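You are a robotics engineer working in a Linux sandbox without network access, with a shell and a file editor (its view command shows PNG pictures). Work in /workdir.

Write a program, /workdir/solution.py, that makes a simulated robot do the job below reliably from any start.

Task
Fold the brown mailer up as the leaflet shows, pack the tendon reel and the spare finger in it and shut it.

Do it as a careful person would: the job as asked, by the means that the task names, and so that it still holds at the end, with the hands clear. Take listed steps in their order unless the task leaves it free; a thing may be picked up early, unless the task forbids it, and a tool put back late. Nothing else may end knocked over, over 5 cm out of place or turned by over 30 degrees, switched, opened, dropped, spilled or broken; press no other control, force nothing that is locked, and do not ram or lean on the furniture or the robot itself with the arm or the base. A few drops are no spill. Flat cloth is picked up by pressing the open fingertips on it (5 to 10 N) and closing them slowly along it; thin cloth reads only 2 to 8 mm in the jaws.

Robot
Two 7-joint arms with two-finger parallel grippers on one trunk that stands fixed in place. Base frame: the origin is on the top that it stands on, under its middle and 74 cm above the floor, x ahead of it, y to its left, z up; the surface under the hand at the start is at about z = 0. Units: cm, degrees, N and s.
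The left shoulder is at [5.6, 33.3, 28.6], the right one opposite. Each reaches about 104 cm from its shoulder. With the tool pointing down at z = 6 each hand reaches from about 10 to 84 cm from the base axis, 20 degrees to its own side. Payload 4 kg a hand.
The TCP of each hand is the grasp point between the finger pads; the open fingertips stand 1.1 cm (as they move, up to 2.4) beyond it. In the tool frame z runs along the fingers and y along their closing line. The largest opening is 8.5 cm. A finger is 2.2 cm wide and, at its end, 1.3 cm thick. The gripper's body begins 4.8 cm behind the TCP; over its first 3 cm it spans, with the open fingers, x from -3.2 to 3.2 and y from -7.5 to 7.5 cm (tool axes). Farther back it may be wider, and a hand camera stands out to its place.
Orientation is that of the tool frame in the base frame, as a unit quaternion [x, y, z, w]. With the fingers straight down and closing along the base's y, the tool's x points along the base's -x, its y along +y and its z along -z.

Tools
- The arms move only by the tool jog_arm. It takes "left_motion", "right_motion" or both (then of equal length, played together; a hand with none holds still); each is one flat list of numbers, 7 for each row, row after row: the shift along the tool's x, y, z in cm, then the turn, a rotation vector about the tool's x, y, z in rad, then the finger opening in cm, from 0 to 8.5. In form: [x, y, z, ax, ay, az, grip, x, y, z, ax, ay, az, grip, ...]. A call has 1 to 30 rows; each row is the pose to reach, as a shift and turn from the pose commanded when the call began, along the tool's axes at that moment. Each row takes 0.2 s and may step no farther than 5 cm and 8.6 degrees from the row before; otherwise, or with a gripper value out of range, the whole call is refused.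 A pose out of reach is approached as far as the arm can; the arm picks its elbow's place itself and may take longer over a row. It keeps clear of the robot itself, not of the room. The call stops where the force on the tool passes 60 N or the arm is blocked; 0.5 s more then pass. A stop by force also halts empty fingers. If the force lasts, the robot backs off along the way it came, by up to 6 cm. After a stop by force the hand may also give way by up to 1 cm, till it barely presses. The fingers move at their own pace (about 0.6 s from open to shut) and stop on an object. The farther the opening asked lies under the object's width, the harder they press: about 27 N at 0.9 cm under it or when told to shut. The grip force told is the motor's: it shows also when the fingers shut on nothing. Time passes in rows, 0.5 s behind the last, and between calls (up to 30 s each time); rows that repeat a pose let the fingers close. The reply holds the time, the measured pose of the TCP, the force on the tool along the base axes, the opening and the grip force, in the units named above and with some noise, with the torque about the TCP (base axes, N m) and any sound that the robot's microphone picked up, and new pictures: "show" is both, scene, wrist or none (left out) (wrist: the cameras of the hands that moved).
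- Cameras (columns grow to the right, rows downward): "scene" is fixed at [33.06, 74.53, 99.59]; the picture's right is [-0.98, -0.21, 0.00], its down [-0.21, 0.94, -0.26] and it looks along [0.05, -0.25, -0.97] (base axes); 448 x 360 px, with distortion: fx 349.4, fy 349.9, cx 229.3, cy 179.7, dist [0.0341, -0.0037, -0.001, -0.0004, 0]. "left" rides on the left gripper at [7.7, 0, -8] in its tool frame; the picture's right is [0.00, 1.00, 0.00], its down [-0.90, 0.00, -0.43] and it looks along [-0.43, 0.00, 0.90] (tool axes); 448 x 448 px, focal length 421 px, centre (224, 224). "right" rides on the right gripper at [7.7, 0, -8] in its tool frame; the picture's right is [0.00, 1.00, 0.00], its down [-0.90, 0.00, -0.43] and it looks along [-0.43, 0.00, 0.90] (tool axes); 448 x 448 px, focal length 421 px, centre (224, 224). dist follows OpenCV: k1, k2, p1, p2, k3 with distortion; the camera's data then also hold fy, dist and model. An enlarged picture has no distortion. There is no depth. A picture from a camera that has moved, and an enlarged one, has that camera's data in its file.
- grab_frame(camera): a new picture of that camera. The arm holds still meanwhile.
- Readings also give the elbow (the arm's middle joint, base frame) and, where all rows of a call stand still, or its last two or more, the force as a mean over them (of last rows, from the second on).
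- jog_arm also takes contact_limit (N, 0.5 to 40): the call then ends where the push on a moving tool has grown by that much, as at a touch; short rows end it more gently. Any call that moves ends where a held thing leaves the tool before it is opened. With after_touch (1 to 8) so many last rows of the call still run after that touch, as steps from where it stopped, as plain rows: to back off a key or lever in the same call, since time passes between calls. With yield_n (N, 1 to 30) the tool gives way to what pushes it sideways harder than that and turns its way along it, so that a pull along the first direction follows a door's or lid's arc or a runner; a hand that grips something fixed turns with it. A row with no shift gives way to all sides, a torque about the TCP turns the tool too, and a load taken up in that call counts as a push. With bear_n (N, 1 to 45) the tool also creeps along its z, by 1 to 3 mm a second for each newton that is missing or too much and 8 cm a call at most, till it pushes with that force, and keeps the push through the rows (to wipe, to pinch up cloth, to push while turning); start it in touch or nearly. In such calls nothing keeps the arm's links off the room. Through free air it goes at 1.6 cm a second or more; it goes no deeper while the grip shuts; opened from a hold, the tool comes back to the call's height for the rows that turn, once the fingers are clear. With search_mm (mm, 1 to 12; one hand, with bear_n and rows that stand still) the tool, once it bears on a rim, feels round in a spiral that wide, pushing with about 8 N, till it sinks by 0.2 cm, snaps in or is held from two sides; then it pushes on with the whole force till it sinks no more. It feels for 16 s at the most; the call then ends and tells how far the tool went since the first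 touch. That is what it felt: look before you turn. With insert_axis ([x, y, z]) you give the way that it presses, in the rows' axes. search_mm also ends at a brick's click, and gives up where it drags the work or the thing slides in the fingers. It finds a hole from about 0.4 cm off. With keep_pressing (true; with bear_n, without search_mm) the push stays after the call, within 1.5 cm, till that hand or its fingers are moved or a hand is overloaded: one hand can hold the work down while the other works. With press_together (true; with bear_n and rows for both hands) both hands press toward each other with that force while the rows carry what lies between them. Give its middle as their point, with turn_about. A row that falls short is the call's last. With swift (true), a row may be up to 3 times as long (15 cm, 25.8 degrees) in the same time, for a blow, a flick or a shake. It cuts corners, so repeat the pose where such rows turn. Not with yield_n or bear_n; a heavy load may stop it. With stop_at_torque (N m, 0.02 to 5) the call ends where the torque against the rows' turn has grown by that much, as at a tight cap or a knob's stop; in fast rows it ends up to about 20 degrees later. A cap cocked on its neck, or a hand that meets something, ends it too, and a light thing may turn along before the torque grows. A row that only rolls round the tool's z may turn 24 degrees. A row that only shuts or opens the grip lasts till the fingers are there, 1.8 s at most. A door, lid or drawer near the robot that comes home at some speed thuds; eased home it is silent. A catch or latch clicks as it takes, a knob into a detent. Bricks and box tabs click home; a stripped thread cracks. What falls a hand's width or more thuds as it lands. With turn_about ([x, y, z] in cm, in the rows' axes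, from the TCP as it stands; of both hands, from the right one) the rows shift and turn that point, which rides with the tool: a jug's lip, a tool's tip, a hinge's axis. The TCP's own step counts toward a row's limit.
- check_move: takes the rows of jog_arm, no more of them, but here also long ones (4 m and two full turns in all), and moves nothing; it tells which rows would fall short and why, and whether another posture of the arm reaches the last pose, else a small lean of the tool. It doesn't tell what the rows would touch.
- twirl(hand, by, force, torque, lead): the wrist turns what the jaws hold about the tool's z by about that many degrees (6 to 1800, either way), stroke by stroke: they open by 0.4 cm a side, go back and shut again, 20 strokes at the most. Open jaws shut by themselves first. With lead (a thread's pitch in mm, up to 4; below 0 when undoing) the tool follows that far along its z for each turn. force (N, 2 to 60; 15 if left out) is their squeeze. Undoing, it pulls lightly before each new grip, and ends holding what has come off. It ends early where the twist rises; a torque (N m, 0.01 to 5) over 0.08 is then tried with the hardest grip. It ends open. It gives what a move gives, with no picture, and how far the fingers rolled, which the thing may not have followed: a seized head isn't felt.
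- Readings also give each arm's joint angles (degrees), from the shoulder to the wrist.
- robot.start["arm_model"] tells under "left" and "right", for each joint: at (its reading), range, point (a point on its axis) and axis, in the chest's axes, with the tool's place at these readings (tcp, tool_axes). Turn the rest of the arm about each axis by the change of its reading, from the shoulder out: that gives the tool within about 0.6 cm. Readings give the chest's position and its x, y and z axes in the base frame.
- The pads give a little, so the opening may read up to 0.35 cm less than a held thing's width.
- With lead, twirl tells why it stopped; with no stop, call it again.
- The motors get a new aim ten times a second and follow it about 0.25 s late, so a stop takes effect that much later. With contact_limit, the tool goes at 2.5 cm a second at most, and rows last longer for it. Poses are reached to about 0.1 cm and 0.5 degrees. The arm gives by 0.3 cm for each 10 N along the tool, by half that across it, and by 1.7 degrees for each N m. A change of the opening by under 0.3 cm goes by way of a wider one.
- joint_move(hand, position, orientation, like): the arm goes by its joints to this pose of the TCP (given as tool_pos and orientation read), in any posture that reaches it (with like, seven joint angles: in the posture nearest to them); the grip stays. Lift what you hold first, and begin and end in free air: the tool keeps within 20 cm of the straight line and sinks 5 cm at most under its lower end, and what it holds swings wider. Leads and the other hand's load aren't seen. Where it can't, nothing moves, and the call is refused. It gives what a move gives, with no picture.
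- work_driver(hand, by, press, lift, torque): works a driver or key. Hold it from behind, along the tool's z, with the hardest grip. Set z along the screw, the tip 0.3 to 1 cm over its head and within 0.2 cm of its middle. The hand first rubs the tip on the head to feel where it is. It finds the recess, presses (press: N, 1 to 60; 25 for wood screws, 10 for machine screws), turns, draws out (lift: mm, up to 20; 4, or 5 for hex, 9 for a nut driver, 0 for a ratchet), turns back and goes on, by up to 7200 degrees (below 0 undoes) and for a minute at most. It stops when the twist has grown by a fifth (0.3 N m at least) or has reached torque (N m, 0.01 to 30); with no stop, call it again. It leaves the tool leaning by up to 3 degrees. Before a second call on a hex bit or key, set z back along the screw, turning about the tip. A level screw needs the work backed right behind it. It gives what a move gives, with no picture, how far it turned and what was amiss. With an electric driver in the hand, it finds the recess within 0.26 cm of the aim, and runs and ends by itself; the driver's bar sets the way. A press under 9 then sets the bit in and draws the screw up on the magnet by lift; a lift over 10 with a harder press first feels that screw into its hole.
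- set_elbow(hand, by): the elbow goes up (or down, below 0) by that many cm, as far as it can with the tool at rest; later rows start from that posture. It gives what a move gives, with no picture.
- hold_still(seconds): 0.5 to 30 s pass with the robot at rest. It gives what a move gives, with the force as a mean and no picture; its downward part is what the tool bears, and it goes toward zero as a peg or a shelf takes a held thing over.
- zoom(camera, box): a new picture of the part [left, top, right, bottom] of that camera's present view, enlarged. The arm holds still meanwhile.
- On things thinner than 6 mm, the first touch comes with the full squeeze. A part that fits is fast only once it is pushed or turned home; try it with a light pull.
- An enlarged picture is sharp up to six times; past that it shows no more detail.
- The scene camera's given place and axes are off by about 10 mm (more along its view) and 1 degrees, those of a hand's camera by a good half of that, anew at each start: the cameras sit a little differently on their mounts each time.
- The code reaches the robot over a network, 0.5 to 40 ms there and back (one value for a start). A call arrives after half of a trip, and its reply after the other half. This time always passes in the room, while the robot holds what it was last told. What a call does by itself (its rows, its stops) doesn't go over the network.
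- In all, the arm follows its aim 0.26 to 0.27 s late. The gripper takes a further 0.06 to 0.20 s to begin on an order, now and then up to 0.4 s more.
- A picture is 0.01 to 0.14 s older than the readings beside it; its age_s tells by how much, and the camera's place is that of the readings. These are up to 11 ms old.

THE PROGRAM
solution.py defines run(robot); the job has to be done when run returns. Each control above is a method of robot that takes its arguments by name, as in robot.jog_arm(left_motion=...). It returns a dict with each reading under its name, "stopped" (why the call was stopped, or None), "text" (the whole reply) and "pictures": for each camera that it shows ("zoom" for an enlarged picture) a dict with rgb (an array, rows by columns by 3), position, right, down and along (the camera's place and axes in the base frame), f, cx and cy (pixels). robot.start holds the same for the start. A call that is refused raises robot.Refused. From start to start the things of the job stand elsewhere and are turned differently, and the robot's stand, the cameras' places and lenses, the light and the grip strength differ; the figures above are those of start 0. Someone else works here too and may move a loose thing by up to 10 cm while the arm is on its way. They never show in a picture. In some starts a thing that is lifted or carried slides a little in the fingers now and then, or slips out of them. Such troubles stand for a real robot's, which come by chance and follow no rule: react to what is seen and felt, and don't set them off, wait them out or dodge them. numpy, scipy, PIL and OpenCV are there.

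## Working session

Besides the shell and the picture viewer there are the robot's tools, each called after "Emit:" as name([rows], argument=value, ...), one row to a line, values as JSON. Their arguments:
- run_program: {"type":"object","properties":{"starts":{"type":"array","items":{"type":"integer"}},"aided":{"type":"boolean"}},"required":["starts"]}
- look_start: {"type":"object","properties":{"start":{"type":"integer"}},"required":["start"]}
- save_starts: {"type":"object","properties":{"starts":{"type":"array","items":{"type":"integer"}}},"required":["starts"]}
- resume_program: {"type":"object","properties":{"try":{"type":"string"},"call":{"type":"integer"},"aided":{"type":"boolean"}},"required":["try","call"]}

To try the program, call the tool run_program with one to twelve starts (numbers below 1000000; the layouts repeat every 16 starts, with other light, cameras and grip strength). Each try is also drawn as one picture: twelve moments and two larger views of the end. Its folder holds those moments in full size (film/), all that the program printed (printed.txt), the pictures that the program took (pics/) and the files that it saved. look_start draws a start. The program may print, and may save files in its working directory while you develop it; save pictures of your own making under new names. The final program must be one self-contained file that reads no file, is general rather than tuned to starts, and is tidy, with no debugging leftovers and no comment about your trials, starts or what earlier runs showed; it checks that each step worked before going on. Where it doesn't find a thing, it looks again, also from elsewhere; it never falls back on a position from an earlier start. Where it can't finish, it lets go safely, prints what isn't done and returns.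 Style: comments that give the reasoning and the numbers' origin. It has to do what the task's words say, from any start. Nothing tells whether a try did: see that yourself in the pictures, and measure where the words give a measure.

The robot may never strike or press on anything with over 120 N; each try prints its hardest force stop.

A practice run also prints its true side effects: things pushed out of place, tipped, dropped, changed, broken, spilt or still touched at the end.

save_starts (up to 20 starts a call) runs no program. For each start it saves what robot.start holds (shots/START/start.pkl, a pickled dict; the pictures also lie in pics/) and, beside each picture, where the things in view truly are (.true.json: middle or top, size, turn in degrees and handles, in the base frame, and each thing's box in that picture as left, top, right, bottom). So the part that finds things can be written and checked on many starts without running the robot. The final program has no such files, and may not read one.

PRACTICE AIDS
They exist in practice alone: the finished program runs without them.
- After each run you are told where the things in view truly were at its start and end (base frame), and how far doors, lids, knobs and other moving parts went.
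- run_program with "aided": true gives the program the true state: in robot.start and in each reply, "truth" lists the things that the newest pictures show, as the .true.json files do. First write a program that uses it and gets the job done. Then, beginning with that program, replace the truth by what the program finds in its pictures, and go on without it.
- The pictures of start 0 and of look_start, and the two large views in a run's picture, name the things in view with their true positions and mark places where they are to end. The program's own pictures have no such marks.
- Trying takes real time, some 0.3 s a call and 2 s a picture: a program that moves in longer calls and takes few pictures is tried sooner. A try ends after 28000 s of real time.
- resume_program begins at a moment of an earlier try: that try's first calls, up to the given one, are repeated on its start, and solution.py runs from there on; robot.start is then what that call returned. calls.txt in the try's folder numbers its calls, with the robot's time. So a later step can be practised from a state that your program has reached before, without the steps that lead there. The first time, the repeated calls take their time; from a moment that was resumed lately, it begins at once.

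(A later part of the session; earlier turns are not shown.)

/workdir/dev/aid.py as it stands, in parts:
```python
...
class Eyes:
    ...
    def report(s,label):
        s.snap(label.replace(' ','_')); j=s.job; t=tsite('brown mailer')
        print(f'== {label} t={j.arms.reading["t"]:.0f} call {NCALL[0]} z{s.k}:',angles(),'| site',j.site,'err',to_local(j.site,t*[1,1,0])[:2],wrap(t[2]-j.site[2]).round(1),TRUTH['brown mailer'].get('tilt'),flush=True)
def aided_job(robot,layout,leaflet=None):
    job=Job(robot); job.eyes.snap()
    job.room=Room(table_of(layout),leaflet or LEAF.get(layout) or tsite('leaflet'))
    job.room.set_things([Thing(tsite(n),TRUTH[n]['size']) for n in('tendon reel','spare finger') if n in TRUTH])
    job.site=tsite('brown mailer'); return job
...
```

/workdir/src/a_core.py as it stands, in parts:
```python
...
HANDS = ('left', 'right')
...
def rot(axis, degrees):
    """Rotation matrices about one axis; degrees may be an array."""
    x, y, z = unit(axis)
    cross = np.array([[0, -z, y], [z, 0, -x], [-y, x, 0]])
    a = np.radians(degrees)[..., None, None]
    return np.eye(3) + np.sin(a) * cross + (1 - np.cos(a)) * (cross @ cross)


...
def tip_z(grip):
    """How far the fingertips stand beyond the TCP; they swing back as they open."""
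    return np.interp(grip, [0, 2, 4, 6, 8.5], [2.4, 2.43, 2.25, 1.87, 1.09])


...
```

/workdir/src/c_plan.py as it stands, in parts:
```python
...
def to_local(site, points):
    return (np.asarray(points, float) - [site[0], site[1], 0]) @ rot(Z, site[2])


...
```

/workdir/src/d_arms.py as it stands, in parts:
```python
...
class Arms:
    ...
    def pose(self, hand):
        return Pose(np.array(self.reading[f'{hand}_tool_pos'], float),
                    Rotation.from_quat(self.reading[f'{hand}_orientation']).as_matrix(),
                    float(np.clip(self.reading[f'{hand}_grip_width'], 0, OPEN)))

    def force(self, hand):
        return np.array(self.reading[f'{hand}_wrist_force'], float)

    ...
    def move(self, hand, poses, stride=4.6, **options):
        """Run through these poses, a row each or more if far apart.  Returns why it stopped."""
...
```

```bash
cd /workdir && cat src/c_plan.py src/d_arms.py
```

```text
# ---------------------------------------------------------------------------- the room

Table = namedtuple('Table', 'yaw low high')        # extent along its own axes; its +Y is towards the wall
Thing = namedtuple('Thing', 'site size')           # lying on the table: (x, y, yaw) and its box


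def to_local(site, points):
    return (np.asarray(points, float) - [site[0], site[1], 0]) @ rot(Z, site[2])


def box_distance(points, low, high):
    beyond = np.maximum(np.subtract(low, points), points - high)
    return norm(np.maximum(beyond, 0)) + np.minimum(beyond.max(-1), 0)


def rod_distance(points, a, b, radius):
    a, b = np.array(a, float), np.array(b, float)
    along = np.clip((points - a) @ (b - a) / ((b - a) @ (b - a)), 0, 1)
    return norm(points - a - along[..., None] * (b - a)) - radius


class Room:
    """Distance to everything that must not be touched, kept on a grid."""
    CORNER, CELL, SHAPE = np.array([-66, -105, 0.]), 1.5, (112, 141, 56)

    def __init__(self, table, leaflet):
        self.table = table
        self.points = p = self.CORNER + np.moveaxis(np.indices(self.SHAPE, 'f4'), 0, -1) * self.CELL
        far = 300
        parts = [rod_distance(p, shoulder - 40 * Z, shoulder, 5.0) for shoulder in SHOULDER.values()]
        parts += [np.maximum(norm(p[..., :2]) - 6.0, p[..., 2] - 6),          # the trunk's foot,
                  box_distance(p, (-8, -3, 5), (9, 3, 12)),                   # its bracket
                  rod_distance(p, (-1, 0, 10), (-22, 0, 75), 3.5)]            # and its pole
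        q = to_local(leaflet, p)                                              # an easel leaning back
        parts.append(np.maximum(box_distance(q, (-21.3, -9.8, -9), (21.3, far, 27)),
                                -(q[..., 1] + 9.8) * 0.87 + q[..., 2] * 0.49))
        # The wall is behind the table, and other furniture, with things on it, may stand at its ends.
        q = to_local((0, 0, table.yaw), p)
        parts.append(table.high[1] + 1 - q[..., 1])
        end = np.minimum(table.high[0] - q[..., 0], q[..., 0] - table.low[0])
        parts += [np.maximum(end + 3, q[..., 2] - 20), np.maximum(end + 10, q[..., 2] - 38)]
        self.fixed = self.grid = np.minimum.reduce(parts).astype('f4')

    def set_things(self, things):
        self.grid = self.fixed.copy()
        for thing in things:
            q = to_local(thing.site, self.points[:, :, :12])
            half = np.array(thing.size) / 2
            near = box_distance(q, -half * [1, 1, 9], half * [1, 1, 2])
            self.grid[:, :, :12] = np.minimum(self.grid[:, :, :12], near)

    def gap(self, points):
        index = np.moveaxis((np.asarray(points) - self.CORNER) / self.CELL, -1, 0)
        return ndimage.map_coordinates(self.grid, index, order=1, mode='nearest')

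    def arm_gap(self, balls):
        """The two balls next to the shoulder are left out: they always overlap its own column."""
        keep = np.r_[:len(BALLS) + 5, -3:0]
        return (self.gap(balls[..., keep, :]) - ARM_RADII[keep]).min(-1)

    def on_table(self, points):
        """How far inside the table's edge."""
        q = to_local((0, 0, self.table.yaw), points)[..., :2]
        return np.minimum(q - self.table.low, self.table.high - q).min(-1)


# ---------------------------------------------------------------------------- choosing strokes and sites

def placed(sites, poses):
    """Poses of the mailer frame in the base frame, for one site or an array of them."""
    sites = np.asarray(sites, float)
    sites = sites.reshape(sites.shape[:-1] + (1,) * (np.ndim(poses.p) - 1) + (3,))
    turn = rot(Z, sites[..., 2])
    return Pose(apply(turn, poses.p) + sites * [1, 1, 0], turn @ poses.R, poses.grip)


def comfort(room, hand, poses):
    """Least margin of each pose, to the joints' limits and (less 1 cm) to the room."""
    ease = posture(hand, poses.p, poses.R)[2]
    fine = ease > 0
    balls = arm_balls(hand, poses.p[fine], poses.R[fine], np.broadcast_to(poses.grip, ease.shape)[fine])[0]
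    ease[fine] = np.minimum(ease[fine], room.arm_gap(balls) - 1)
    return ease


def margins(room, step, sites, worker):
    """Margins of all of a step's strokes and holds at these sites; over 3 cm is as good as any."""
    strokes = comfort(room, worker, placed(sites, step.keys)).min(-1)
    holding = placed(sites, step.hold_poses)
    holds = np.minimum(comfort(room, OTHER[worker], holding), room.on_table(holding.p + holding.R[..., 2] * 2) - 4.5)
    return (np.minimum(strokes, np.minimum(3 * step.stroke_room, 3)),
            np.minimum(holds, np.minimum(3 * step.hold_room, 3)))


def best_margin(room, step, sites):
    """For each site, the margin of the step's best pair of stroke and hold."""
    best = np.full(len(sites), -9.)
    for worker, k in itertools.product(HANDS, range(0, len(sites), 100)):
        strokes, holds = margins(room, step.prepare(), sites[k:k + 100], worker)
        pairs = np.minimum(np.minimum(strokes[:, :, None], holds[:, None]), 2 * step.apart)
        best[k:k + 100] = np.maximum(best[k:k + 100], pairs.max((1, 2)))
    return best


Plan = namedtuple('Plan', 'margin worker stroke hold')


def plans(room, step, site, held=None):
    """The ways to do a step where the mailer lies, best first; `held` is the (hand, hold) in use."""
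    options = []
    for worker in HANDS:
        strokes, holds = margins(room, step.prepare(), site, worker)
        pairs = np.minimum(np.minimum(strokes[:, None], holds), 2 * step.apart)
        merit = pairs + 0.15 * (strokes[:, None] + holds + np.minimum(step.apart, 4))
        merit += step.keys.R[:, 2, 2, 2, None] * -2 + step.hold_poses.R[:, 2, 2] * -1      # upright is stiffer
        merit += [held is not None and held[0] != worker and held[1] is hold for hold in step.holds]
        options += [(-merit[i, j], pairs[i, j], worker, i, j) for i, j in zip(*np.nonzero(pairs > 0))]
    for _, margin, worker, i, j in sorted(options)[:400]:
        working = arm_balls(worker, *placed(site, Pose(*(part[i] for part in step.keys))))[0]
        holding = arm_balls(OTHER[worker], *placed(site, step.holds[j].pose))[0]
        links = slice(len(BALLS) - 2, None)
        if min(balls_gap(working, ARM_RADII, holding[links], ARM_RADII[links]).min(),
               balls_gap(working[:, links], ARM_RADII[links], holding, ARM_RADII).min()) > 2.5:
            yield Plan(margin, worker, step.strokes[i], step.holds[j])


class Slides:
    """All the sites that the card can be slid to without brushing anything, and the ways there."""
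    REACH, CELL, TURN = 32, 1.0, 5

    def __init__(self, room, site, folds):
        self.room = room
        rim = np.concatenate([on_panel(name, along_outline(panel.outline, 3), folds) for name, panel in PANELS.items()])
        self.rim = rim[np.unique((rim / 1.5).round(), axis=0, return_index=True)[1]]
        steps = np.arange(-self.REACH, self.REACH + 1) * self.CELL
        self.sites = site + np.stack(np.meshgrid(steps, steps, np.arange(0, 360, self.TURN), indexing='ij'), -1)
        # A card that starts close to something may keep that distance at first.
        self.start = np.array(site, float)
        self.least = min(self.clearance(self.start) - 0.3, 1.2)
        free = np.stack([self.is_free(layer) for layer in np.moveaxis(self.sites, 2, 0)], -1)
        index = np.arange(free.size).reshape(free.shape)
        links = []
        for move in itertools.product((-1, 0, 1), repeat=3):
            if move > (0, 0, 0):
                neighbour = np.roll(index, move, (0, 1, 2))
                both = free & free.flat[neighbour]
                both[[0, -1]] = both[:, [0, -1]] = False
                cost = norm(np.multiply(move, (self.CELL, self.CELL, self.TURN * 0.2)))
                links.append((index[both], neighbour[both], np.full(both.sum(), cost)))
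        a, b, cost = map(np.concatenate, zip(*links))
        self.cost, self.previous = dijkstra(sparse.csr_matrix((cost, (a, b)), shape=(free.size,) * 2), False,
                                            index[self.REACH, self.REACH, 0], return_predecessors=True)
        self.coarse = index[2::3, 2::3, ::2].ravel()
        self.sites = self.sites.reshape(-1, 3)

    def clearance(self, sites):
        return self.room.gap(placed(sites, Pose(self.rim, np.eye(3), 0)).p).min(-1)

    def is_free(self, sites):
        corners = placed(sites, Pose(np.pad(PANELS['base'].outline, ((0, 0), (0, 1))), np.eye(3), 0)).p
        support = self.room.on_table(corners)
        away = norm((sites - self.start)[..., :2]) + abs(wrap((sites - self.start)[..., 2])) * 0.2
        free = (support.mean(-1) > 4) | (away < 6)
        free[free] = self.clearance(sites[free]) > np.minimum(self.least + 0.04 * away[free], 1.2)
        return free

    def route(self, goal):
        """Sites along the way to one of self.sites, with the grid's stairs cut off."""
        cells = [goal]
        while self.previous[cells[-1]] >= 0:
            cells.append(self.previous[cells[-1]])
        sites = self.sites[cells[::-1]]
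        sites[:, 2] = np.unwrap(sites[:, 2], period=360)
        route, k = [sites[0]], 0
        while k < len(sites) - 1:
            for j in range(len(sites) - 1, k, -1):
                line = np.linspace(sites[k], sites[j], j - k + 1)[1:]
                if j == k + 1 or self.is_free(line).all():
                    break
            route += list(line)
            k = j
        return np.array(route)


def better_sites(room, slides, steps):
    """Indices of reachable sites that suit the longest run of the coming steps, best first."""
    cells = slides.coarse[np.isfinite(slides.cost[slides.coarse])]
    cells = cells[slides.clearance(slides.sites[cells]) > min(slides.least, 1.2)]
    least, runs = np.full(len(cells), 2.), []
    for step in steps:
        least = np.minimum(least, best_margin(room, step, slides.sites[cells]))
        cells, least = cells[least > 0.4], least[least > 0.4]
        if not len(cells):
            break
        order = np.argsort(slides.cost[cells] * 0.02 - least)
        runs.append(cells[order[:12]])
        cells, least = cells[order[:900]], least[order[:900]]
    return [cell for run in runs[::-1] for cell in run]


# ---------------------------------------------------------------------------- ways through free air

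def polar(hand, pose):
    """A pose as heading and distance from the arm's column, height, lean (2) and roll.

    Straight lines in these numbers never turn the camera through the column's direction, where
    the last joint ends.
    """
    offset, axis = pose.p - SHOULDER[hand], pose.R[:, 2]
    lean = np.degrees(np.arccos(np.clip(-axis[2], -1, 1))) * -axis[:2] / (norm(axis[:2]) + 1e-12)
    straight = leaned(pose.R, lean + 1e-12, -norm(lean))
    return np.array([heading(offset), norm(offset[:2]), pose.p[2], *lean, wrap(heading(straight[:, 0]) - heading(offset))])


def from_polar(hand, rows, grip):
    rows = np.asarray(rows, float)
    p = SHOULDER[hand] * [1, 1, 0] + rot(Z, rows[:, 0])[..., 0] * rows[:, 1:2] + rows[:, 2:3] * Z
    lean = Rotation.from_rotvec(np.radians(np.stack([-rows[:, 4], rows[:, 3], 0 * rows[:, 0]], -1))).as_matrix()
    return Pose(p, lean @ upright(rows[:, 0] + rows[:, 5]), np.full(len(rows), grip))


POLAR_CM = np.array([0.75, 1, 1, 0.5, 0.5, 0.4])                 # what a unit of each is worth as a way


def air_route(room, hand, start, goal, other_balls, card_dots, load=()):
    """Poses from start to goal that keep clear of everything, or None.

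    Tried in turn: straight, up and over, and by way of random poses.  `load` are balls (x, y, z,
    radius) in the tool frame.  Next to its ends a way need be no roomier than they are.
    """
    a, b = polar(hand, start), polar(hand, goal)
    load = np.reshape(load, (-1, 4))

    def rough(poses):
        balls, ease = arm_balls(hand, *poses)
        gaps = [ease + 1.5, room.arm_gap(balls), balls_gap(balls, ARM_RADII, other_balls, ARM_RADII) - 0.5,
                (balls[..., 2] - ARM_RADII).min(-1) - 0.5]
        if len(load):
            carried = poses.p[:, None] + load[:, :3] @ np.swapaxes(poses.R, -1, -2)
            gaps += [(room.gap(carried) - load[:, 3]).min(-1), balls_gap(carried, load[:, 3], card_dots, np.zeros(len(card_dots))),
                     balls_gap(carried, load[:, 3], other_balls, ARM_RADII)]
        return np.array(gaps)

    def fine(poses):
        return np.array([hand_gap(Pose(*pose), card_dots) for pose in zip(*poses)])

    def candidates():
        yield [a, b]
        for height in (max(a[2], b[2]) + 3, 14, 20, 26, 32, 38):
            up = [np.r_[end[:2], max(end[2], height), end[3:]] for end in (a, b)]
            yield [a, *up, b]
            yield [a, up[0], np.r_[(a[0] + b[0]) / 2, 42, height, 0, 0, (a[5] + b[5]) / 2], up[1], b]
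        random = np.random.default_rng(0)
        for k in range(600):
            spread = np.array([14, 8, 6, 12, 12, 25]) * (0.5 + k / 400)
            ends = [polar(hand, backed_off(end, random.uniform(0, 9))) + [0, 0, random.uniform(0, 8), 0, 0, 0]
                    for end in (start, goal)]
            vias = [ends[0] + (ends[1] - ends[0]) * share + random.normal(size=6) * spread + [0, 0, 8, 0, 0, 0]
                    for share in ((0.5,) if k % 2 else (0.25, 0.75))]
            yield [a, ends[0], *vias, ends[1], b]

    at_ends = from_polar(hand, [a, b], goal.grip)
    rough_ends, fine_ends = rough(at_ends), fine(at_ends)
    for corners in candidates():
        rows = np.concatenate([[a]] + [np.linspace(u, v, int(norm((v - u) * POLAR_CM) / 1.5) + 2)[1:]
                                       for u, v in zip(corners, corners[1:])])
        gone = np.r_[0, np.cumsum(norm(np.diff(rows, axis=0) * POLAR_CM))]

        def wanted(ends):
            return np.minimum(np.minimum(ends[..., :1] + 0.05 * gone, ends[..., 1:] + 0.05 * (gone[-1] - gone)), 1.6) - 0.15

        poses = from_polar(hand, rows, goal.grip)
        if (rough(poses) >= wanted(rough_ends)).all() and (fine(poses) >= wanted(fine_ends)).all():
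            return [Pose(*pose) for pose in zip(*poses)][1:]
    return None


def resting_poses(room, hand, near, avoid):
    """High, upright poses for an idle hand that keep clear of these arm balls, nearest first."""
    rows = np.array(list(itertools.product(range(-150, 151, 12), (30, 38, 46, 54), (27, 34), [0], [0], (-90, 0, 90))))
    poses = from_polar(hand, rows, near.grip)
    balls = arm_balls(hand, *poses)[0]
    margin = np.minimum(comfort(room, hand, poses), balls_gap(balls[:, None], ARM_RADII, avoid, ARM_RADII).min(1) / 2.5)
    cost = norm((rows - polar(hand, near)) * POLAR_CM) - 12 * np.minimum(margin, 4)
    return [Pose(*(part[k] for part in poses)) for k in np.argsort(cost) if margin[k] > 1.5]


# ---------------------------------------------------------------------------- driving the arms

class Arms:
    """The robot's controls in terms of poses in the base frame."""

    def __init__(self, robot):
        self.robot, self.reading, self.clicks = robot, robot.start, 0
        self.aim = {hand: self.pose(hand) for hand in HANDS}     # what each hand was last told

    def pose(self, hand):
        return Pose(np.array(self.reading[f'{hand}_tool_pos'], float),
                    Rotation.from_quat(self.reading[f'{hand}_orientation']).as_matrix(),
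                    float(np.clip(self.reading[f'{hand}_grip_width'], 0, OPEN)))

    def force(self, hand):
        return np.array(self.reading[f'{hand}_wrist_force'], float)

    def balls(self, hand):
        return arm_balls(hand, *self.pose(hand), np.array(self.reading[f'{hand}_elbow'], float))[0]

    def take(self, reading):
        self.clicks += 'click' in reading['text']
        if 'left_tool_pos' in reading:
            self.reading = reading
        return reading

    def settle(self, hand):
        """Count from where the hand is; so does the robot after a stop."""
        self.aim[hand] = self.pose(hand)._replace(grip=self.aim[hand].grip)

    def move(self, hand, poses, stride=4.6, **options):
        """Run through these poses, a row each or more if far apart.  Returns why it stopped."""
        rows, last = [], self.aim[hand]
        for pose in poses:
            turn = rotvec(last.R.T @ pose.R)
            count = int(max(norm(pose.p - last.p) / stride, np.degrees(norm(turn)) / 8.2)) + 1
            rows += [Pose(last.p + (pose.p - last.p) * share, last.R @ Rotation.from_rotvec(turn * share).as_matrix(), pose.grip)
                     for share in np.arange(1, count + 1) / count]
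            last = pose
        while rows:
            origin = self.aim[hand]
            batch = list(itertools.takewhile(lambda row: norm(rotvec(origin.R.T @ row.R)) < 2.6, rows[:30]))
            motion = [float(value) for row in batch
                      for value in (*(row.p - origin.p) @ origin.R, *rotvec(origin.R.T @ row.R), row.grip)]
            reading = self.take(self.robot.jog_arm(**{f'{hand}_motion': motion}, **options))
            self.aim[hand], rows = batch[-1], rows[len(batch):]
            if reading['stopped'] or 'bear_n' in options:
                self.settle(hand)
            if reading['stopped'] and 'held thing left' in reading['stopped']:
                # Also told when fingertips merely come off the card: go on from the nearest row.
                nearest = np.argmin([norm(row.p - self.aim[hand].p) for row in batch])
                rows = batch[nearest + 1:] + rows
            elif reading['stopped']:
                return reading['stopped']
        return None

    def shift(self, hand, by, **options):
        return self.move(hand, [self.aim[hand]._replace(p=self.aim[hand].p + by)], **options)

    def grip(self, hand, opening):
        self.move(hand, [self.aim[hand]._replace(grip=opening)] * 5)

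    def touch(self, hand, by, force, stride=0.2):
        """Go slowly until something is felt."""
        return self.shift(hand, by, stride=stride, contact_limit=force) is not None

    def bear(self, hand, poses, force, **options):
        """Run through poses while pushing straight down."""
        down = (-Z @ self.aim[hand].R).tolist()
        return self.move(hand, poses, bear_n=force, insert_axis=down, **options)
```

```bash
cd /workdir && cat src/g_job.py dev/aid.py dev/m1.py dev/tables.py
```

```text
# ---------------------------------------------------------------------------- the job

class Job:
    def __init__(self, robot):
        self.arms = Arms(robot)
        self.room = self.site = None
        self.folds = {}
        self.held = None                  # (hand, hold) while the card is being held
        self.anchor = None                # the holder's pose and the site when it first touched

    # ------------------------------------------------------------------ getting about

    def card_dots(self):
        return raised_dots({}) if self.site is None else to_world(self.site, raised_dots(self.folds))

    def fly(self, hand, goal, load=()):
        """Take the hand through free air, if there is a way."""
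        arms = self.arms
        arms.settle(hand)
        route = air_route(self.room, hand, arms.aim[hand], goal, arms.balls(OTHER[hand]), self.card_dots(), load)
        if route is None:
            return False
        # The route's poses are 1.5 cm apart: take longer strides except next to its ends.
        rows = [pose for k, pose in enumerate(route, 1 - len(route))
                if k % (2 if min(-k, k + len(route)) < 7 else 3) == 0]
        stopped = arms.move(hand, rows)
        miss = arms.pose(hand)
        if stopped or norm(miss.p - goal.p) > 1 or norm(rotvec(miss.R.T @ goal.R)) > 0.06:
            raise Trouble(f'the {hand} hand did not get where it was sent ({stopped or "out of reach"})')
        return True

    def make_way(self, hand, poses):
        """Put an idle hand where the other one can take these poses."""
        avoid = arm_balls(OTHER[hand], *poses)[0]
        if balls_gap(self.arms.balls(hand), ARM_RADII, avoid, ARM_RADII).min() < 4 or self.arms.pose(hand).p[2] < 25:
            avoid = np.concatenate([avoid, self.arms.balls(OTHER[hand])[None]])
            for pose in resting_poses(self.room, hand, self.arms.aim[hand], avoid)[:40:8]:
                if self.fly(hand, pose):
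                    return

    def travel(self, hand, goal, load=()):
        if self.fly(hand, goal, load):
            return
        if not self.held:
            self.make_way(OTHER[hand], stacked([goal]))
            if self.fly(hand, goal, load):
                return
        raise Trouble(f'no free way for the {hand} hand')

    # ------------------------------------------------------------------ holding the card

    def take_hold(self, hand, hold, force):
        arms = self.arms
        pose = placed(self.site, hold.pose)
        self.travel(hand, placed(self.site, hold.hover))
        if hold.kind == 'pinch':
            arms.move(hand, [pose], stride=1.5)
            arms.grip(hand, 0)
            self.anchor = pose, self.site
        else:
            arms.move(hand, [pose._replace(p=pose.p + Z * 0.7)], stride=1.5)
            if not arms.touch(hand, -1.3 * Z, 2.5):
                raise Trouble('nothing to hold down where the card should be')
            self.anchor = arms.pose(hand), self.site
            arms.bear(hand, [arms.aim[hand]] * 10, force, keep_pressing=True)
        self.held = hand, hold
        self.follow_holder()

    def follow_holder(self):
        """The card goes with the fingers that hold it, which give a little under load."""
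        (then, site), now = self.anchor, self.arms.pose(self.held[0])
        turn = wrap(heading(now.R @ then.R.T @ X))
        tips = [pose.p + pose.R[:, 2] * tip_z(now.grip) for pose in (then, now)]
        centre = tips[1] + rot(Z, turn) @ (site * [1, 1, 0] - tips[0])
        self.site = np.array([*centre[:2], site[2] + turn])

    def let_go(self):
        if not self.held:
            return
        arms, (hand, hold) = self.arms, self.held
        arms.settle(hand)
        if hold.kind == 'pinch':
            arms.grip(hand, hold.pose.grip)
        else:
            arms.bear(hand, [arms.aim[hand]] * 6, 2.5)            # ease off first, or the card is flicked along
            self.follow_holder()
            arms.shift(hand, Z * 1.5, stride=0.5)
        self.held = None
        arms.move(hand, [placed(self.site, hold.hover)], stride=2)

    def slide(self, route):
        """Draw the card along these sites, taking a new hold wherever the last one runs out."""
        dots, k = raised_dots(self.folds), 0
        unheld = raised_dots(self.folds, set(PANELS) - {'front wall'})
        usable = {'base': lambda side: 'back wall' not in self.folds,
                  'flap': lambda side: f'{side} outer wall' not in self.folds,
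                  'pinch': lambda side: 'left outer wall' in self.folds or 'right outer wall' in self.folds}
        holds = [hold for hold in HOLDS if hold.kind in usable and usable[hold.kind](hold.side)
                 and min(hand_gap(hold.pose, dots, slice(2, None)), hand_gap(hold.pose, unheld), hand_gap(hold.hover, dots)) > 0.5]
        poses = placed(route, stacked([hold.pose for hold in holds]))
        pressed = np.array([hold.kind != 'pinch' for hold in holds])
        support = np.where(pressed, self.room.on_table(poses.p + poses.R[..., 2] * 2) - 4.5, 9)
        margin = {hand: np.minimum(comfort(self.room, hand, poses), support) for hand in HANDS}
        while k < len(route) - 1:
            merit = {}
            for hand in HANDS:
                least = np.minimum.accumulate(margin[hand][k:])
                for j, run in enumerate((least > 0.3).sum(0)):
                    if run > 1:
                        merit[run - 1, min(least[run - 1, j], 3) - holds[j].pose.R[2, 2] * 4, hand, j] = None
            if not merit:
                raise Trouble('no hand can slide the card any further')
            run, _, hand, j = max(merit)
            self.let_go()
            self.make_way(OTHER[hand], Pose(poses.p[k:k + run + 1, j], poses.R[k:k + run + 1, j], OPEN))
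            self.take_hold(hand, holds[j], 8)
            # Aim at the planned sites, whatever the hold has done to the card.
            aim = self.arms.aim[hand]
            grasp = Pose(to_local(self.site, aim.p), rot(Z, -self.site[2]) @ aim.R, aim.grip)
            rows = [placed(site, grasp) for site in route[k + 1:k + run + 1]]
            if pressed[j]:
                for start in range(0, len(rows), 25):
                    height = self.arms.aim[hand].p[2]
                    self.arms.bear(hand, [row._replace(p=np.r_[row.p[:2], height]) for row in rows[start:start + 25]], 8)
            else:
                self.arms.move(hand, rows)
            self.follow_holder()
            self.let_go()
            k += run

    # ------------------------------------------------------------------ bending

    def stroke(self, step, plan):
        arms, hand = self.arms, plan.worker
        path = [placed(self.site, pose) for pose in plan.stroke]
        self.travel(hand, path[0])
        if step.kind in ('wall', 'side'):
            # The card is only 2.4 mm thick: feel for the table, then for the edge.
            arms.move(hand, [path[1]._replace(p=path[1].p + Z * 0.6)], stride=1.5)
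            arms.touch(hand, -0.9 * Z, 2)
            arms.shift(hand, Z * 0.02)
            if not arms.touch(hand, unit(path[2].p - path[1].p) * 2.3, 2.5, 0.15):
                raise Trouble('the edge of the card was not felt')
            offset, path = arms.aim[hand].p - path[2].p, path[3:]
        elif step.kind == 'tuck':
            arms.move(hand, [path[1]], stride=1.5)
            if not arms.touch(hand, -2.0 * Z, 2):
                raise Trouble('the edge of the tuck flap was not felt')
            offset, path = arms.aim[hand].p - path[2].p, path[3:]
        else:
            offset, path = 0, path[1:]
        self.eyes.note(step, plan, offset)
        stopped = self.eyes.run(hand, [pose._replace(p=pose.p + offset) for pose in path])
        if stopped:
            raise Trouble(stopped)

    def bend(self, step, coming):
        plan = next(plans(self.room, step, self.site, self.held), None)
        if plan is None or plan.margin < 0.3:
            self.let_go()
            slides = Slides(self.room, self.site, self.folds)
            for cell in better_sites(self.room, slides, coming):
                if next(plans(self.room, step, slides.sites[cell]), None):
                    self.slide(slides.route(cell))
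                    self.eyes.find_card()
                    break
            plan = next(plans(self.room, step, self.site), None)
            if plan is None:
                raise Trouble('no place where both hands can work on the card')
        holder = OTHER[plan.worker]
        if not self.held or self.held[0] != holder or self.held[1] is not plan.hold:
            self.let_go()
            self.make_way(plan.worker, placed(self.site, stacked([plan.hold.hover, plan.hold.pose])))
            self.take_hold(holder, plan.hold, 12 if plan.hold.kind == 'rim' else 25)
        self.stroke(step, plan)
        self.folds = step.after
        self.follow_holder()


# ======================= development stand-ins (truth) =======================
import pickle,os,time
from PIL import Image
np.set_printoptions(precision=2,suppress=True,linewidth=200)
TRUTH={}
def _take(self,r,old=Arms.take):
    for t in r.get('truth') or []:
        if t['name']!='lid': TRUTH[t['name'].replace('brown mailer ','')]=dict(t,at=r.get('t'))
    if r.get('stopped') and 'as much as was asked' not in r['stopped']: print('   stop:',r['stopped'][:150])
    for ln in r['text'].split('\n'):
        if 'out of reach' in ln or 'sound' in ln.lower() or 'click' in ln: print('   ~',ln[:200])
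    NCALL[0]+=1
    return old(self,r)
NCALL=[-1]
Arms.take=_take
SHORT=lambda n:''.join(w[0] for w in n.split()) if n not in('lid','left lid wing','right lid wing') else {'lid':'lid','left lid wing':'lwing','right lid wing':'rwing'}[n]
def angles(): return ' '.join(f"{SHORT(k)}={t['now']:.0f}" for k,t in sorted(TRUTH.items()) if 'now' in t and abs(t['now'])>.6)
def tsite(n): t=TRUTH[n]; return np.array([*t['centre'][:2],t['yaw']],float)
class Eyes:
    def __init__(s,job): s.job=job; job.arms.take(job.arms.robot.start); s.k=0; s.chunk=99
    def find_card(s):
        s.snap(); j=s.job; t=tsite('brown mailer')
        if j.site is not None: print('  site error',to_local(j.site,t*[1,1,0])[:2],wrap(t[2]-j.site[2]).round(1))
        j.site=t
    def snap(s,name=None,half=17):
        a=s.job.arms; j=s.job
        if not hasattr(s,'sc'): s.sc=a.take(a.robot.grab_frame(camera='scene'))['pictures']['scene']
        if j.site is None: return
        p=s.sc; d=to_world(j.site,[0,2,5])-p['position']; z=d@p['along']; u=p['f']*(d@p['right'])/z+p['cx']; v=p['f']*(d@p['down'])/z+p['cy']; w=p['f']*half/z
        r=a.take(a.robot.zoom(camera='scene',box=[int(b) for b in(max(0,u-w),max(0,v-w*.8),min(448,u+w),min(360,v+w*.8))]))
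        s.k+=1; Image.fromarray(r['pictures']['zoom']['rgb']).save(f'z{s.k:02d}{name or ""}.png')
    def note(s,step,plan,offset):
        j=s.job; R=plan.stroke[2].R; H=plan.hold.pose
        print(f'{step.subject}: {plan.worker} margin {plan.margin:.1f} axis',-R[:,2],'cam',R[:,0],'tip',plan.stroke[2].p+R[:,2]*2.4,'| hold',plan.hold.kind,H.p+H.R[:,2]*2,-H.R[:,2],'| offset',rot(Z,-j.site[2])@(offset+np.zeros(3)),'call',NCALL[0])
    def run(s,hand,path):
        a=s.job.arms; j=s.job
        for k in range(0,len(path),s.chunk):
            st=a.move(hand,path[k:k+s.chunk])
            if s.chunk<99:
                F=a.force(hand); e=a.pose(hand).p-a.aim[hand].p
                if getattr(s,'pics',0): s.snap()
                print(f'   {min(k+s.chunk,len(path))}/{len(path)} z{s.k} F',(F@rot(Z,j.site[2])).round(1),'err',e@rot(Z,j.site[2]),'g %.2f'%a.pose(hand).grip,angles())
            if st: return st
    def report(s,label):
        s.snap(label.replace(' ','_')); j=s.job; t=tsite('brown mailer')
        print(f'== {label} t={j.arms.reading["t"]:.0f} call {NCALL[0]} z{s.k}:',angles(),'| site',j.site,'err',to_local(j.site,t*[1,1,0])[:2],wrap(t[2]-j.site[2]).round(1),TRUTH['brown mailer'].get('tilt'),flush=True)
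def aided_job(robot,layout,leaflet=None):
    job=Job(robot); job.eyes.snap()
    job.room=Room(table_of(layout),leaflet or LEAF.get(layout) or tsite('leaflet'))
    job.room.set_things([Thing(tsite(n),TRUTH[n]['size']) for n in('tendon reel','spare finger') if n in TRUTH])
    job.site=tsite('brown mailer'); return job
def save(job,k):
    pickle.dump(dict(k=k,site=job.site,folds=job.folds,call=NCALL[0]),open(f'state{k}.pkl','wb'))
def run(robot):
    job=aided_job(robot,2); steps=leaflet_steps()
    for k,step in enumerate(steps[:8]):
        job.eyes.chunk=6 if k in(1,2,6) else 99
        job.eyes.pics=k==6
        job.bend(step,steps[k:8]); job.eyes.report(step.subject)
        want=[n for n in step.after if step.after[n]!=step.before.get(n)]
        if any(n in TRUTH and TRUTH[n]['now']<30 for n in want): return
# (yaw, low, high) per layout, rough
U1={0:86,1:88,2:88,3:88,4:90,5:76,6:86,7:88,8:86,9:86,10:86,11:76,12:60,15:86}
def table_of(s):
    s%=16
    if s==13: return Table(-90,np.array([-48,-7.]),np.array([72,63.]))
    if s==14: return Table(90,np.array([-61,-31.]),np.array([59,39.]))
    return Table(-135,np.array([-U1[s],-29.]),np.array([120-U1[s],41.]))
LEAF={4:(58,17,-135),14:(-25,-22,90)}
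```

```bash
cd /workdir && cat runs/019_start2/printed.txt; cat runs/019_start2/calls.txt | cut -c1-220; ls runs/019_start2 runs/019_start2/film; cat dev/e3.py; cat dev/lib0.py | sed -n 1,122p
```

```text
front wall: left margin 3.0 axis [-0.24 -0.    0.97] cam [ 0. -1.  0.] tip [ -4.8  -12.25   0.19] | hold base [3.4  3.63 0.74] [0.31 0.53 0.79] | offset [0.03 0.11 0.11] call 10
== front wall t=32 call 13 z1:  | site [  27.67   43.65 -108.22] err [0.01 0.13] -1.8 0
1 0.1 s grab_frame
2 6.2 s jog_arm
3 7.4 s jog_arm
4 9.3 s jog_arm
5 11.8 s jog_arm
6 15.2 s jog_arm
7 16.1 s jog_arm
8 17.7 s jog_arm
9 18.4 s jog_arm
10 21.4 s jog_arm
11 28.0 s jog_arm
12 32.0 s jog_arm
13 32.0 s zoom
runs/019_start2:
calls.txt
film
film.png
pics
printed.txt
solution.py
z01front_wall.png

runs/019_start2/film:
00_0s.png
01_0s.png
02_0s.png
03_6s.png
04_6s.png
05_12s.png
06_12s.png
07_18s.png
08_18s.png
09_28s.png
10_28s.png
11_32s.png
def run(robot):
    b=Bot(robot); m=M(b)
    Rr=frame(m.D(0,-.6,-.8),y=m.D(-1,0,0))
    if Rr[2,0]<0: Rr=Rr@rot([0,0,1],180)
    Rl=frame(DOWN,x=m.D(0,-1,0))
    op=dict(g=8.5,off=(-1.1,0,1.1))
    jm(b,"right",*tipat(m.P(0,15,25),Rr)[:2])
    b.go(right=[tipat(m.P(-1.5,5,25),Rr,**op),tipat(m.P(-1.5,0,1.),Rr,**op)],left=[tipat(m.P(-3,-14,20),Rl),tipat(m.P(-3,-13,1),Rl)])
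    def hold():
        b.mv('right',b.cmd['right'][0]+[0,0,-1.5],contact_limit=3,step=.3); b.go(right=[(None,None,None)]*10,bear_n=25,keep_pressing=True,insert_axis=(Rr.T@DOWN).tolist()); st(b,m,'hold','right')
    hold(); m=M(b)
    r=b.mv('left',b.cmd['left'][0]+[0,0,-1.5],contact_limit=2,step=.2)
    z=b.pose('left')[0][2]
    p=b.pose('left')[0]; b.mv('left',[p[0],p[1],z+0.02])
    b.mv('left',b.cmd['left'][0]+m.D(0,1.5,0),contact_limit=3,step=.15); st(b,m,'edge')
    p0=b.cmd['left'][0]; L=6.1
    def arc(a):
        t=np.radians(a); r=L-0.6
        return (p0+m.D(0,L-r*np.cos(t),r*np.sin(t)),None,None)
    b.go(left=[arc(a) for a in(0,0,0,0,3,6,10,15,20,25,30,35,40,45,50,55,60)]);st(b,m,'60'); assert b.angles()['front wall']>40
    b.go(left=[arc(a) for a in(65,70,75)]);st(b,m,'75')
    def face(a,r=4.8):
        t=np.radians(a); return tipat(m.P(-3,-5.1-r*np.cos(t)-.15*np.sin(t)-1.1,.1+r*np.sin(t)-.15*np.cos(t)),Rl)
    b.go(left=[arc(80),arc(82)]);st(b,m,'82')
    b.go(left=[(b.cmd['left'][0]+[0,0,-1.2],None,None)],step=.4);st(b,m,'down')
    b.go(left=[face(90)]*5);st(b,m,'90')
    b.go(left=[face(70),face(50),face(35)]);st(b,m,'rel')
    b.take(robot.hold_still(seconds=5)); st(b,m,'later')
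    b.mv('right',b.cmd['right'][0]+[0,0,3]); b.go(right=[tipat(m.P(-1.5,7,3.),Rr,**op),tipat(m.P(-1.5,7,1.),Rr,**op)]);hold(); m=M(b)
    for top,wait in((105,0),(120,0),(120,5),(135,0),(150,0),(165,0),(178,0)):
        b.go(left=[face(a) for a in range(60,top,8)]+[face(top)]*5);st(b,m,f'top{top}')
        if wait: b.take(robot.hold_still(seconds=wait)); st(b,m,'held')
        b.go(left=[face(a) for a in range(top,top-25,-8)]+[face(top-24)]*4);st(b,m,'  -24')
        b.go(left=[face(a) for a in range(top-24,45,-8)]+[face(45)]*2);st(b,m,'  rel')
    b.take(robot.hold_still(seconds=20)); st(b,m,'later')
import numpy as np, cv2, time
from scipy.spatial.transform import Rotation as Rot
from PIL import Image
np.set_printoptions(precision=2,suppress=True,linewidth=200)
def unit(v):
    v=np.asarray(v,float); return v/np.linalg.norm(v)
def rot(axis,deg): return Rot.from_rotvec(unit(axis)*np.radians(deg)).as_matrix()
def frame(z,y=None,x=None):
    z=unit(z)
    if y is not None:
        y=np.asarray(y,float); y=unit(y-z*(y@z)); x=np.cross(y,z)
    else:
        x=np.asarray(x,float); x=unit(x-z*(x@z)); y=np.cross(z,x)
    return np.column_stack([x,y,z])
def rv(R): return Rot.from_matrix(R).as_rotvec()
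class Bot:
    def __init__(s,robot):
        s.r=robot; s.last=robot.start; s.cmd={}; s.grip={}; s.n=0
        for h in('left','right'):
            s.cmd[h]=s.pose(h); s.grip[h]=8.5 if s.last[h+'_grip_width']>8.3 else (0 if s.last[h+'_grip_width']<0.5 else s.last[h+'_grip_width'])
        s.truth={}; s.take(robot.start)
    def take(s,r):
        for t in r.get('truth',[]) or []: s.truth[t['name'].replace('brown mailer ','')]=t
        if 'left_tool_pos' in r: s.last=r
        return r
    def pose(s,h): return np.array(s.last[h+'_tool_pos'],float),Rot.from_quat(s.last[h+'_orientation']).as_matrix()
    def force(s,h): return np.array(s.last[h+'_wrist_force'])
    def go(s,left=None,right=None,step=4.5,dstep=8,**kw):
        """left/right: lists of (p,R,grip) waypoints of equal length"""
        W={h:w for h,w in(('left',left),('right',right)) if w is not None}
        rows={h:[] for h in W}; cur={h:(*s.cmd[h],s.grip[h]) for h in W}
        for i in range(len(next(iter(W.values())))):
            n=1; T={}
            for h in W:
                p,R,g=W[h][i]; p0,R0,g0=cur[h]
                p=p0 if p is None else np.asarray(p,float); R=R0 if R is None else R; g=g0 if g is None else g
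                T[h]=(p,R,g)
                n=max(n,int(np.ceil(np.linalg.norm(p-p0)/step-1e-6)),int(np.ceil(np.degrees(np.linalg.norm(rv(R0.T@R)))/dstep-1e-6)))
            for h in W:
                p,R,g=T[h]; p0,R0,g0=cur[h]; w=rv(R0.T@R)
                for k in range(1,n+1):
                    rows[h].append((p0+(p-p0)*k/n,R0@Rot.from_rotvec(w*k/n).as_matrix(),g0+(g-g0)*k/n if kw.get('ramp') else g))
                cur[h]=T[h]
        kw.pop('ramp',None)
        N=len(next(iter(rows.values()))); i=0
        while i<N:
            j=min(N,i+30)
            for h in W:
                for k in range(i,j):
                    if np.linalg.norm(rv(s.cmd[h][1].T@rows[h][k][1]))>2.6: j=k; break
            a={}
            for h in W:
                p0,R0=s.cmd[h]
                a[h+'_motion']=[float(v) for p,R,g in rows[h][i:j] for v in(*(R0.T@(p-p0)),*rv(R0.T@R),g)]
            r=s.take(s.r.jog_arm(**a,**kw)); s.n+=1
            for h in W:
                s.cmd[h]=rows[h][j-1][:2]; s.grip[h]=rows[h][j-1][2]
                if r['stopped'] or 'bear_n' in kw or 'yield_n' in kw: s.cmd[h]=s.pose(h)
            for ln in r['text'].split('\n'):
                if 'out of reach' in ln: print('  !!',ln); s.short=True
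                if 'sound' in ln or 'click' in ln: print('  ~~',ln)
            if getattr(s,'short',False) and getattr(s,'strict',True): print(r['text']); raise SystemExit
            if r['stopped']:
                if 'as much as was asked' not in r['stopped']: print('  stop:',r['stopped'])
                if 'held thing left' in r['stopped']:
                    return s.go(**{h:rows[h][j-1:] for h in W},step=step,dstep=dstep,**kw)
                return r
            i=j
        return r
    def check(s,h,poses):
        p0,R0=s.cmd[h]
        return s.r.check_move(**{h+'_motion':[float(v) for p,R,g in poses for v in(*(R0.T@(p-p0)),*rv(R0.T@R),g)]})
    def mv(s,h,p=None,R=None,g=None,**kw): return s.go(**{h:[(p,R,g)]},**kw)
    def err(s,h):
        p,R=s.pose(h); return p-s.cmd[h][0],np.degrees(rv(R@s.cmd[h][1].T))
    def snap(s,name,cam='scene',box=None):
        r=s.take(s.r.grab_frame(camera=cam) if box is None else s.r.zoom(camera=cam,box=[int(b) for b in box])); s.n+=1
        p=r['pictures'][cam if box is None else 'zoom']; Image.fromarray(p['rgb']).save(name+'.png'); return p
    def zoomat(s,name,P,half):
        p=s.r.start['pictures']['scene'] if 'scene' in s.r.start.get('pictures',{}) else None
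        if not hasattr(s,'sc'): s.sc=p or s.snap('sc')
        p=s.sc; d=np.asarray(P)-p['position']; z=d@p['along']; u=p['f']*(d@p['right'])/z+p['cx']; v=p['f']*(d@p['down'])/z+p['cy']; w=p['f']*half/z
        return s.snap(name,'scene',[max(0,u-w),max(0,v-w*.8),min(448,u+w),min(360,v+w*.8)])
    def angles(s): return {k:round(t['now']) for k,t in s.truth.items() if 'now' in t and k!='lid' or (k=='lid' and 'now' in t)}
DOWN=np.array([0,0,-1.])
TIP=2.4
class M:
    """mailer frame from the truth"""
    def __init__(s,b):
        t=b.truth['brown mailer']; s.c=np.array(t['centre'])*[1,1,0]; s.R=rot([0,0,1],t['yaw'])
    def P(s,*p): return s.c+s.R@np.array(p,float)
    def D(s,*p): return s.R@np.array(p,float)
    def inv(s,P): return s.R.T@(P-s.c)
def tipat(P,R,g=0,off=(0,0,TIP)): return (np.asarray(P)-R@np.array(off),R,g)
def st(b,m,label,h='left'):
    t=b.truth['brown mailer']; p,R=b.pose(h)
    f=b.last.get(h+'_mean force',b.last[h+'_wrist_force'])
    print(label,'tip',m.inv(p+R[:,2]*TIP),'F',m.R.T@np.array(f),'o',m.R.T@b.force('right' if h=='left' else 'left'),{k:v for k,v in b.angles().items() if v},m.inv(np.array(t['centre'])),t['yaw'],t.get('tilt'))
SH={'left':np.array([6,33,28.58]),'right':np.array([6,-33,28.58])}
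def _Rz(a):
    c,s=np.cos(a),np.sin(a); o=np.zeros_like(a); return np.stack([np.stack([c,-s,o],-1),np.stack([s,c,o],-1),np.stack([o,o,o+1],-1)],-2)
def _Ry(a):
    c,s=np.cos(a),np.sin(a); o=np.zeros_like(a); return np.stack([np.stack([c,o,s],-1),np.stack([o,o+1,o],-1),np.stack([-s,o,c],-1)],-2)
def ik(h,p,R,sw=0.):
    p=np.asarray(p,float); L1,L2=42.08,31.43
    W=p-30.95*R[...,:,2]; v=W-SH[h]; d=np.linalg.norm(v,axis=-1); n=v/d[...,None]
    a=np.arccos(np.clip((L1**2+d**2-L2**2)/(2*L1*d),-1,1))
    up=np.array([0,0,1.])-n*n[...,2:]; up/=np.linalg.norm(up,axis=-1)[...,None]; side=np.cross(n,up)
    sw=np.radians(sw); e=up*np.cos(sw)+side*np.sin(sw)
    u=n*np.cos(a)[...,None]+e*np.sin(a)[...,None]; E=SH[h]+L1*u; f=W-E; f/=np.linalg.norm(f,axis=-1)[...,None]
    sg=np.where((u[...,:2]*n[...,:2]).sum(-1)<0,-1,1)
    q1=np.arctan2(u[...,1]*sg,u[...,0]*sg); q2=np.arccos(u[...,2])*sg; A=_Rz(q1)@_Ry(q2)
    g=np.einsum('...ji,...j->...i',A,f); q3=np.arctan2(g[...,1],g[...,0]); q4=np.arccos(np.clip(g[...,2],-1,1)); A=A@_Rz(q3)@_Ry(q4)
    B=np.swapaxes(A,-1,-2)@R*np.array([-1,-1,1]); q6=np.arccos(np.clip(B[...,2,2],-1,1)); q5=np.arctan2(B[...,1,2],B[...,0,2]); q7=np.arctan2(B[...,2,1],-B[...,2,0])
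    s=1 if h=='left' else -1
    return np.degrees(np.stack([-q1*s,q2,q3*s,q4,q5*s,q6,q7*s],-1)),E,W
def jm(b,h,p,R,flip=False):
    q=ik(h,p,R)[0]
    if flip: q[4]-=180*np.sign(q[4]); q[6]-=180*np.sign(q[6]); q[5]*=-1
    r=b.take(b.r.joint_move(hand=h,position=[float(v) for v in p],orientation=Rot.from_matrix(R).as_quat().tolist(),like=q.tolist())); b.n+=1
    b.cmd[h]=(np.array(p,float),R)
    print('jm',h,q,r[h+'_joint angles'],b.err(h),r['stopped'],r['t']); return r
```

```bash
cd /workdir && cat >> dev/aid.py <<'E'
def ft(job,label=''):
    a=job.arms; M=rot(Z,job.site[2]); r=a.reading; out=f'{label:8s}'
    for h in HANDS:
        P=a.pose(h); out+=f" {h[0]}: tip{to_local(job.site,P.p+P.R[:,2]*tip_z(P.grip))} F{(a.force(h)@M).round(1)} T{(np.array(r[h+'_wrist_torque'])@M*100).round(0)}"
    print(out,flush=True)
E
cat > dev/m2.py <<'E'
def run(robot):
    job=aided_job(robot,2); a=job.arms
    print(robot.start['text'])
    job.eyes.report('s'); ft(job,'start')
    M=rot(Z,job.site[2]); p0=a.aim['left']._replace(grip=0)
    for d in (0.2,0.4,0.6,0.8,1.0):
        a.move('left',[p0._replace(p=p0.p+M@Y*d)]*3); ft(job,str(d))
    job.eyes.report('pre')
    for ang in (2,5,9,14,20,26):
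        t=np.radians(ang); r=6.05-1.0
        a.move('left',[p0._replace(p=p0.p+M@np.array([0,6.05-r*np.cos(t),r*np.sin(t)]))]*2); ft(job,f'a{ang}')
    job.eyes.report('up')
E
./build dev/m2.py
```

```text
(no output)
```

Emit:
resume_program(try="019_start2", call=10, aided=true)

```text
start 2: the program crashed; ended at 21 s after 1 calls; force stops 0; side effects: wh mailer is still touched; wh mailer front is still touched; wh mailer back is still touched; picture: runs/020_start2/film.png
truly, at the start (base frame, cm): brown mailer middle [27.5, 43.4, 0.1], turned -108.0 degrees; tendon reel middle [49.2, 59.3, 0.9], turned 172.0 degrees; brown mailer inside top [27.9, 43.3, 0.3], turned -108.0 degrees; spare finger middle [38.3, 64.7, 1.0], turned -44.0 degrees; brown mailer back wall middle [35.3, 40.9, 0.1], turned to -0.0 degrees (shut 90.0, open 0.0); leaflet middle [57.6, 15.3, 13.3], turned -138.0 degrees; brown mailer left back ear middle [38.4, 51.0, 0.1], turned to 0.0 degrees (shut 90.0, open 0.0); brown mailer lid middle [42.9, 38.4, 0.1], turned to -0.0 degrees (shut 90.0, open 0.0); brown mailer left lid wing middle [46.0, 47.8, 0.1], turned to 0.0 degrees (shut 90.0, open 0.0); brown mailer left outer wall middle [31.2, 54.6, 0.1], turned to -0.0 degrees (shut 90.0, open 0.0); brown mailer left wall top middle [32.2, 57.7, 0.1], turned to -0.0 degrees (shut 90.0, open 0.0); brown mailer tuck flap middle [50.2, 36.0, 0.1], turned to -0.0 degrees (shut 90.0, open 0.0); brown mailer right back ear middle [31.8, 30.8, 0.1], turned to 0.0 degrees (shut 90.0, open 0.0); brown mailer right lid wing middle [39.8, 28.9, 0.1], turned to 0.0 degrees (shut 90.0, open 0.0); brown mailer left inner wall middle [33.2, 60.8, 0.1], turned to -0.0 degrees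 (shut 90.0, open 0.0); brown mailer front wall middle [19.8, 45.9, 0.1], turned to 0.0 degrees (shut 90.0, open 0.0)
truly, at the end (base frame, cm): brown mailer middle [27.6, 43.5, 0.1], turned -108.0 degrees; tendon reel middle [49.2, 59.3, 0.9], turned 172.0 degrees; brown mailer inside top [28.0, 43.4, 0.3], turned -108.0 degrees; spare finger middle [38.3, 64.7, 1.0], turned -44.0 degrees; brown mailer back wall middle [35.3, 41.0, 0.1], turned to 0.0 degrees (shut 90.0, open 0.0); brown mailer front wall middle [19.9, 46.1, 0.1], turned to 0.2 degrees (shut 90.0, open 0.0); brown mailer left front ear middle [23.3, 56.2, 0.1], turned to 0.0 degrees (shut 90.0, open 0.0); brown mailer right back ear middle [31.8, 30.9, 0.1], turned to 0.1 degrees (shut 90.0, open 0.0); brown mailer right outer wall middle [23.9, 32.4, 0.1], turned to 0.0 degrees (shut 90.0, open 0.0); brown mailer lid middle [42.9, 38.4, 0.1], turned to -0.0 degrees (shut 90.0, open 0.0); brown mailer right wall top middle [22.9, 29.2, 0.1], turned to -0.0 degrees (shut 90.0, open 0.0); brown mailer right lid wing middle [39.9, 29.0, 0.1], turned to 0.0 degrees (shut 90.0, open 0.0); brown mailer left outer wall middle [31.3, 54.7, 0.1], turned to 0.0 degrees (shut 90.0, open 0.0); brown mailer right front ear middle [16.7, 35.9, 0.1], turned to 0.0 degrees (shut 90.0, open 0.0); brown mailer left back ear middle [38.5, 51.1, 0.1], turned to 0.0 degrees (shut 90.0, open 0.0); brown mailer right inner wall middle [21.8, 26.2, 0.1], turned to -0.0 degrees (shut 90.0, open 0.0)
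truly, parts that move: brown mailer back wall turns from 90 (shut) to 0 (open) degrees: -0 at the start, -0 to -0 on the way, 0 at the end; brown mailer left back ear turns from 90 (shut) to 0 (open) degrees: 0 at the start, 0 to 0 on the way, 0 at the end; brown mailer lid turns from 90 (shut) to 0 (open) degrees: -0 at the start, -0 to -0 on the way, -0 at the end; brown mailer left lid wing turns from 90 (shut) to 0 (open) degrees: 0 at the start, 0 to 0 on the way, 0 at the end; brown mailer left outer wall turns from 90 (shut) to 0 (open) degrees: -0 at the start, -0 to -0 on the way, 0 at the end; brown mailer left wall top turns from 90 (shut) to 0 (open) degrees: -0 at the start, -0 to -0 on the way, -0 at the end; brown mailer tuck flap turns from 90 (shut) to 0 (open) degrees: -0 at the start, -0 to -0 on the way, -0 at the end; brown mailer right back ear turns from 90 (shut) to 0 (open) degrees: 0 at the start, 0 to 0.1 on the way, 0.1 at the end
Traceback (most recent call last):
  File "solution.py", line 1259, in run
    job=aided_job(robot,2); a=job.arms
  File "solution.py", line 1248, in aided_job
    job.room=Room(table_of(layout),leaflet or LEAF.get(layout) or tsite('leaflet'))
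                                                                  ~~~~~^^^^^^^^^^^
  File "solution.py", line 1217, in tsite
    def tsite(n): t=TRUTH[n]; return np.array([*t['centre'][:2],t['yaw']],float)
                    ~~~~~^^^
KeyError: 'leaflet'
```

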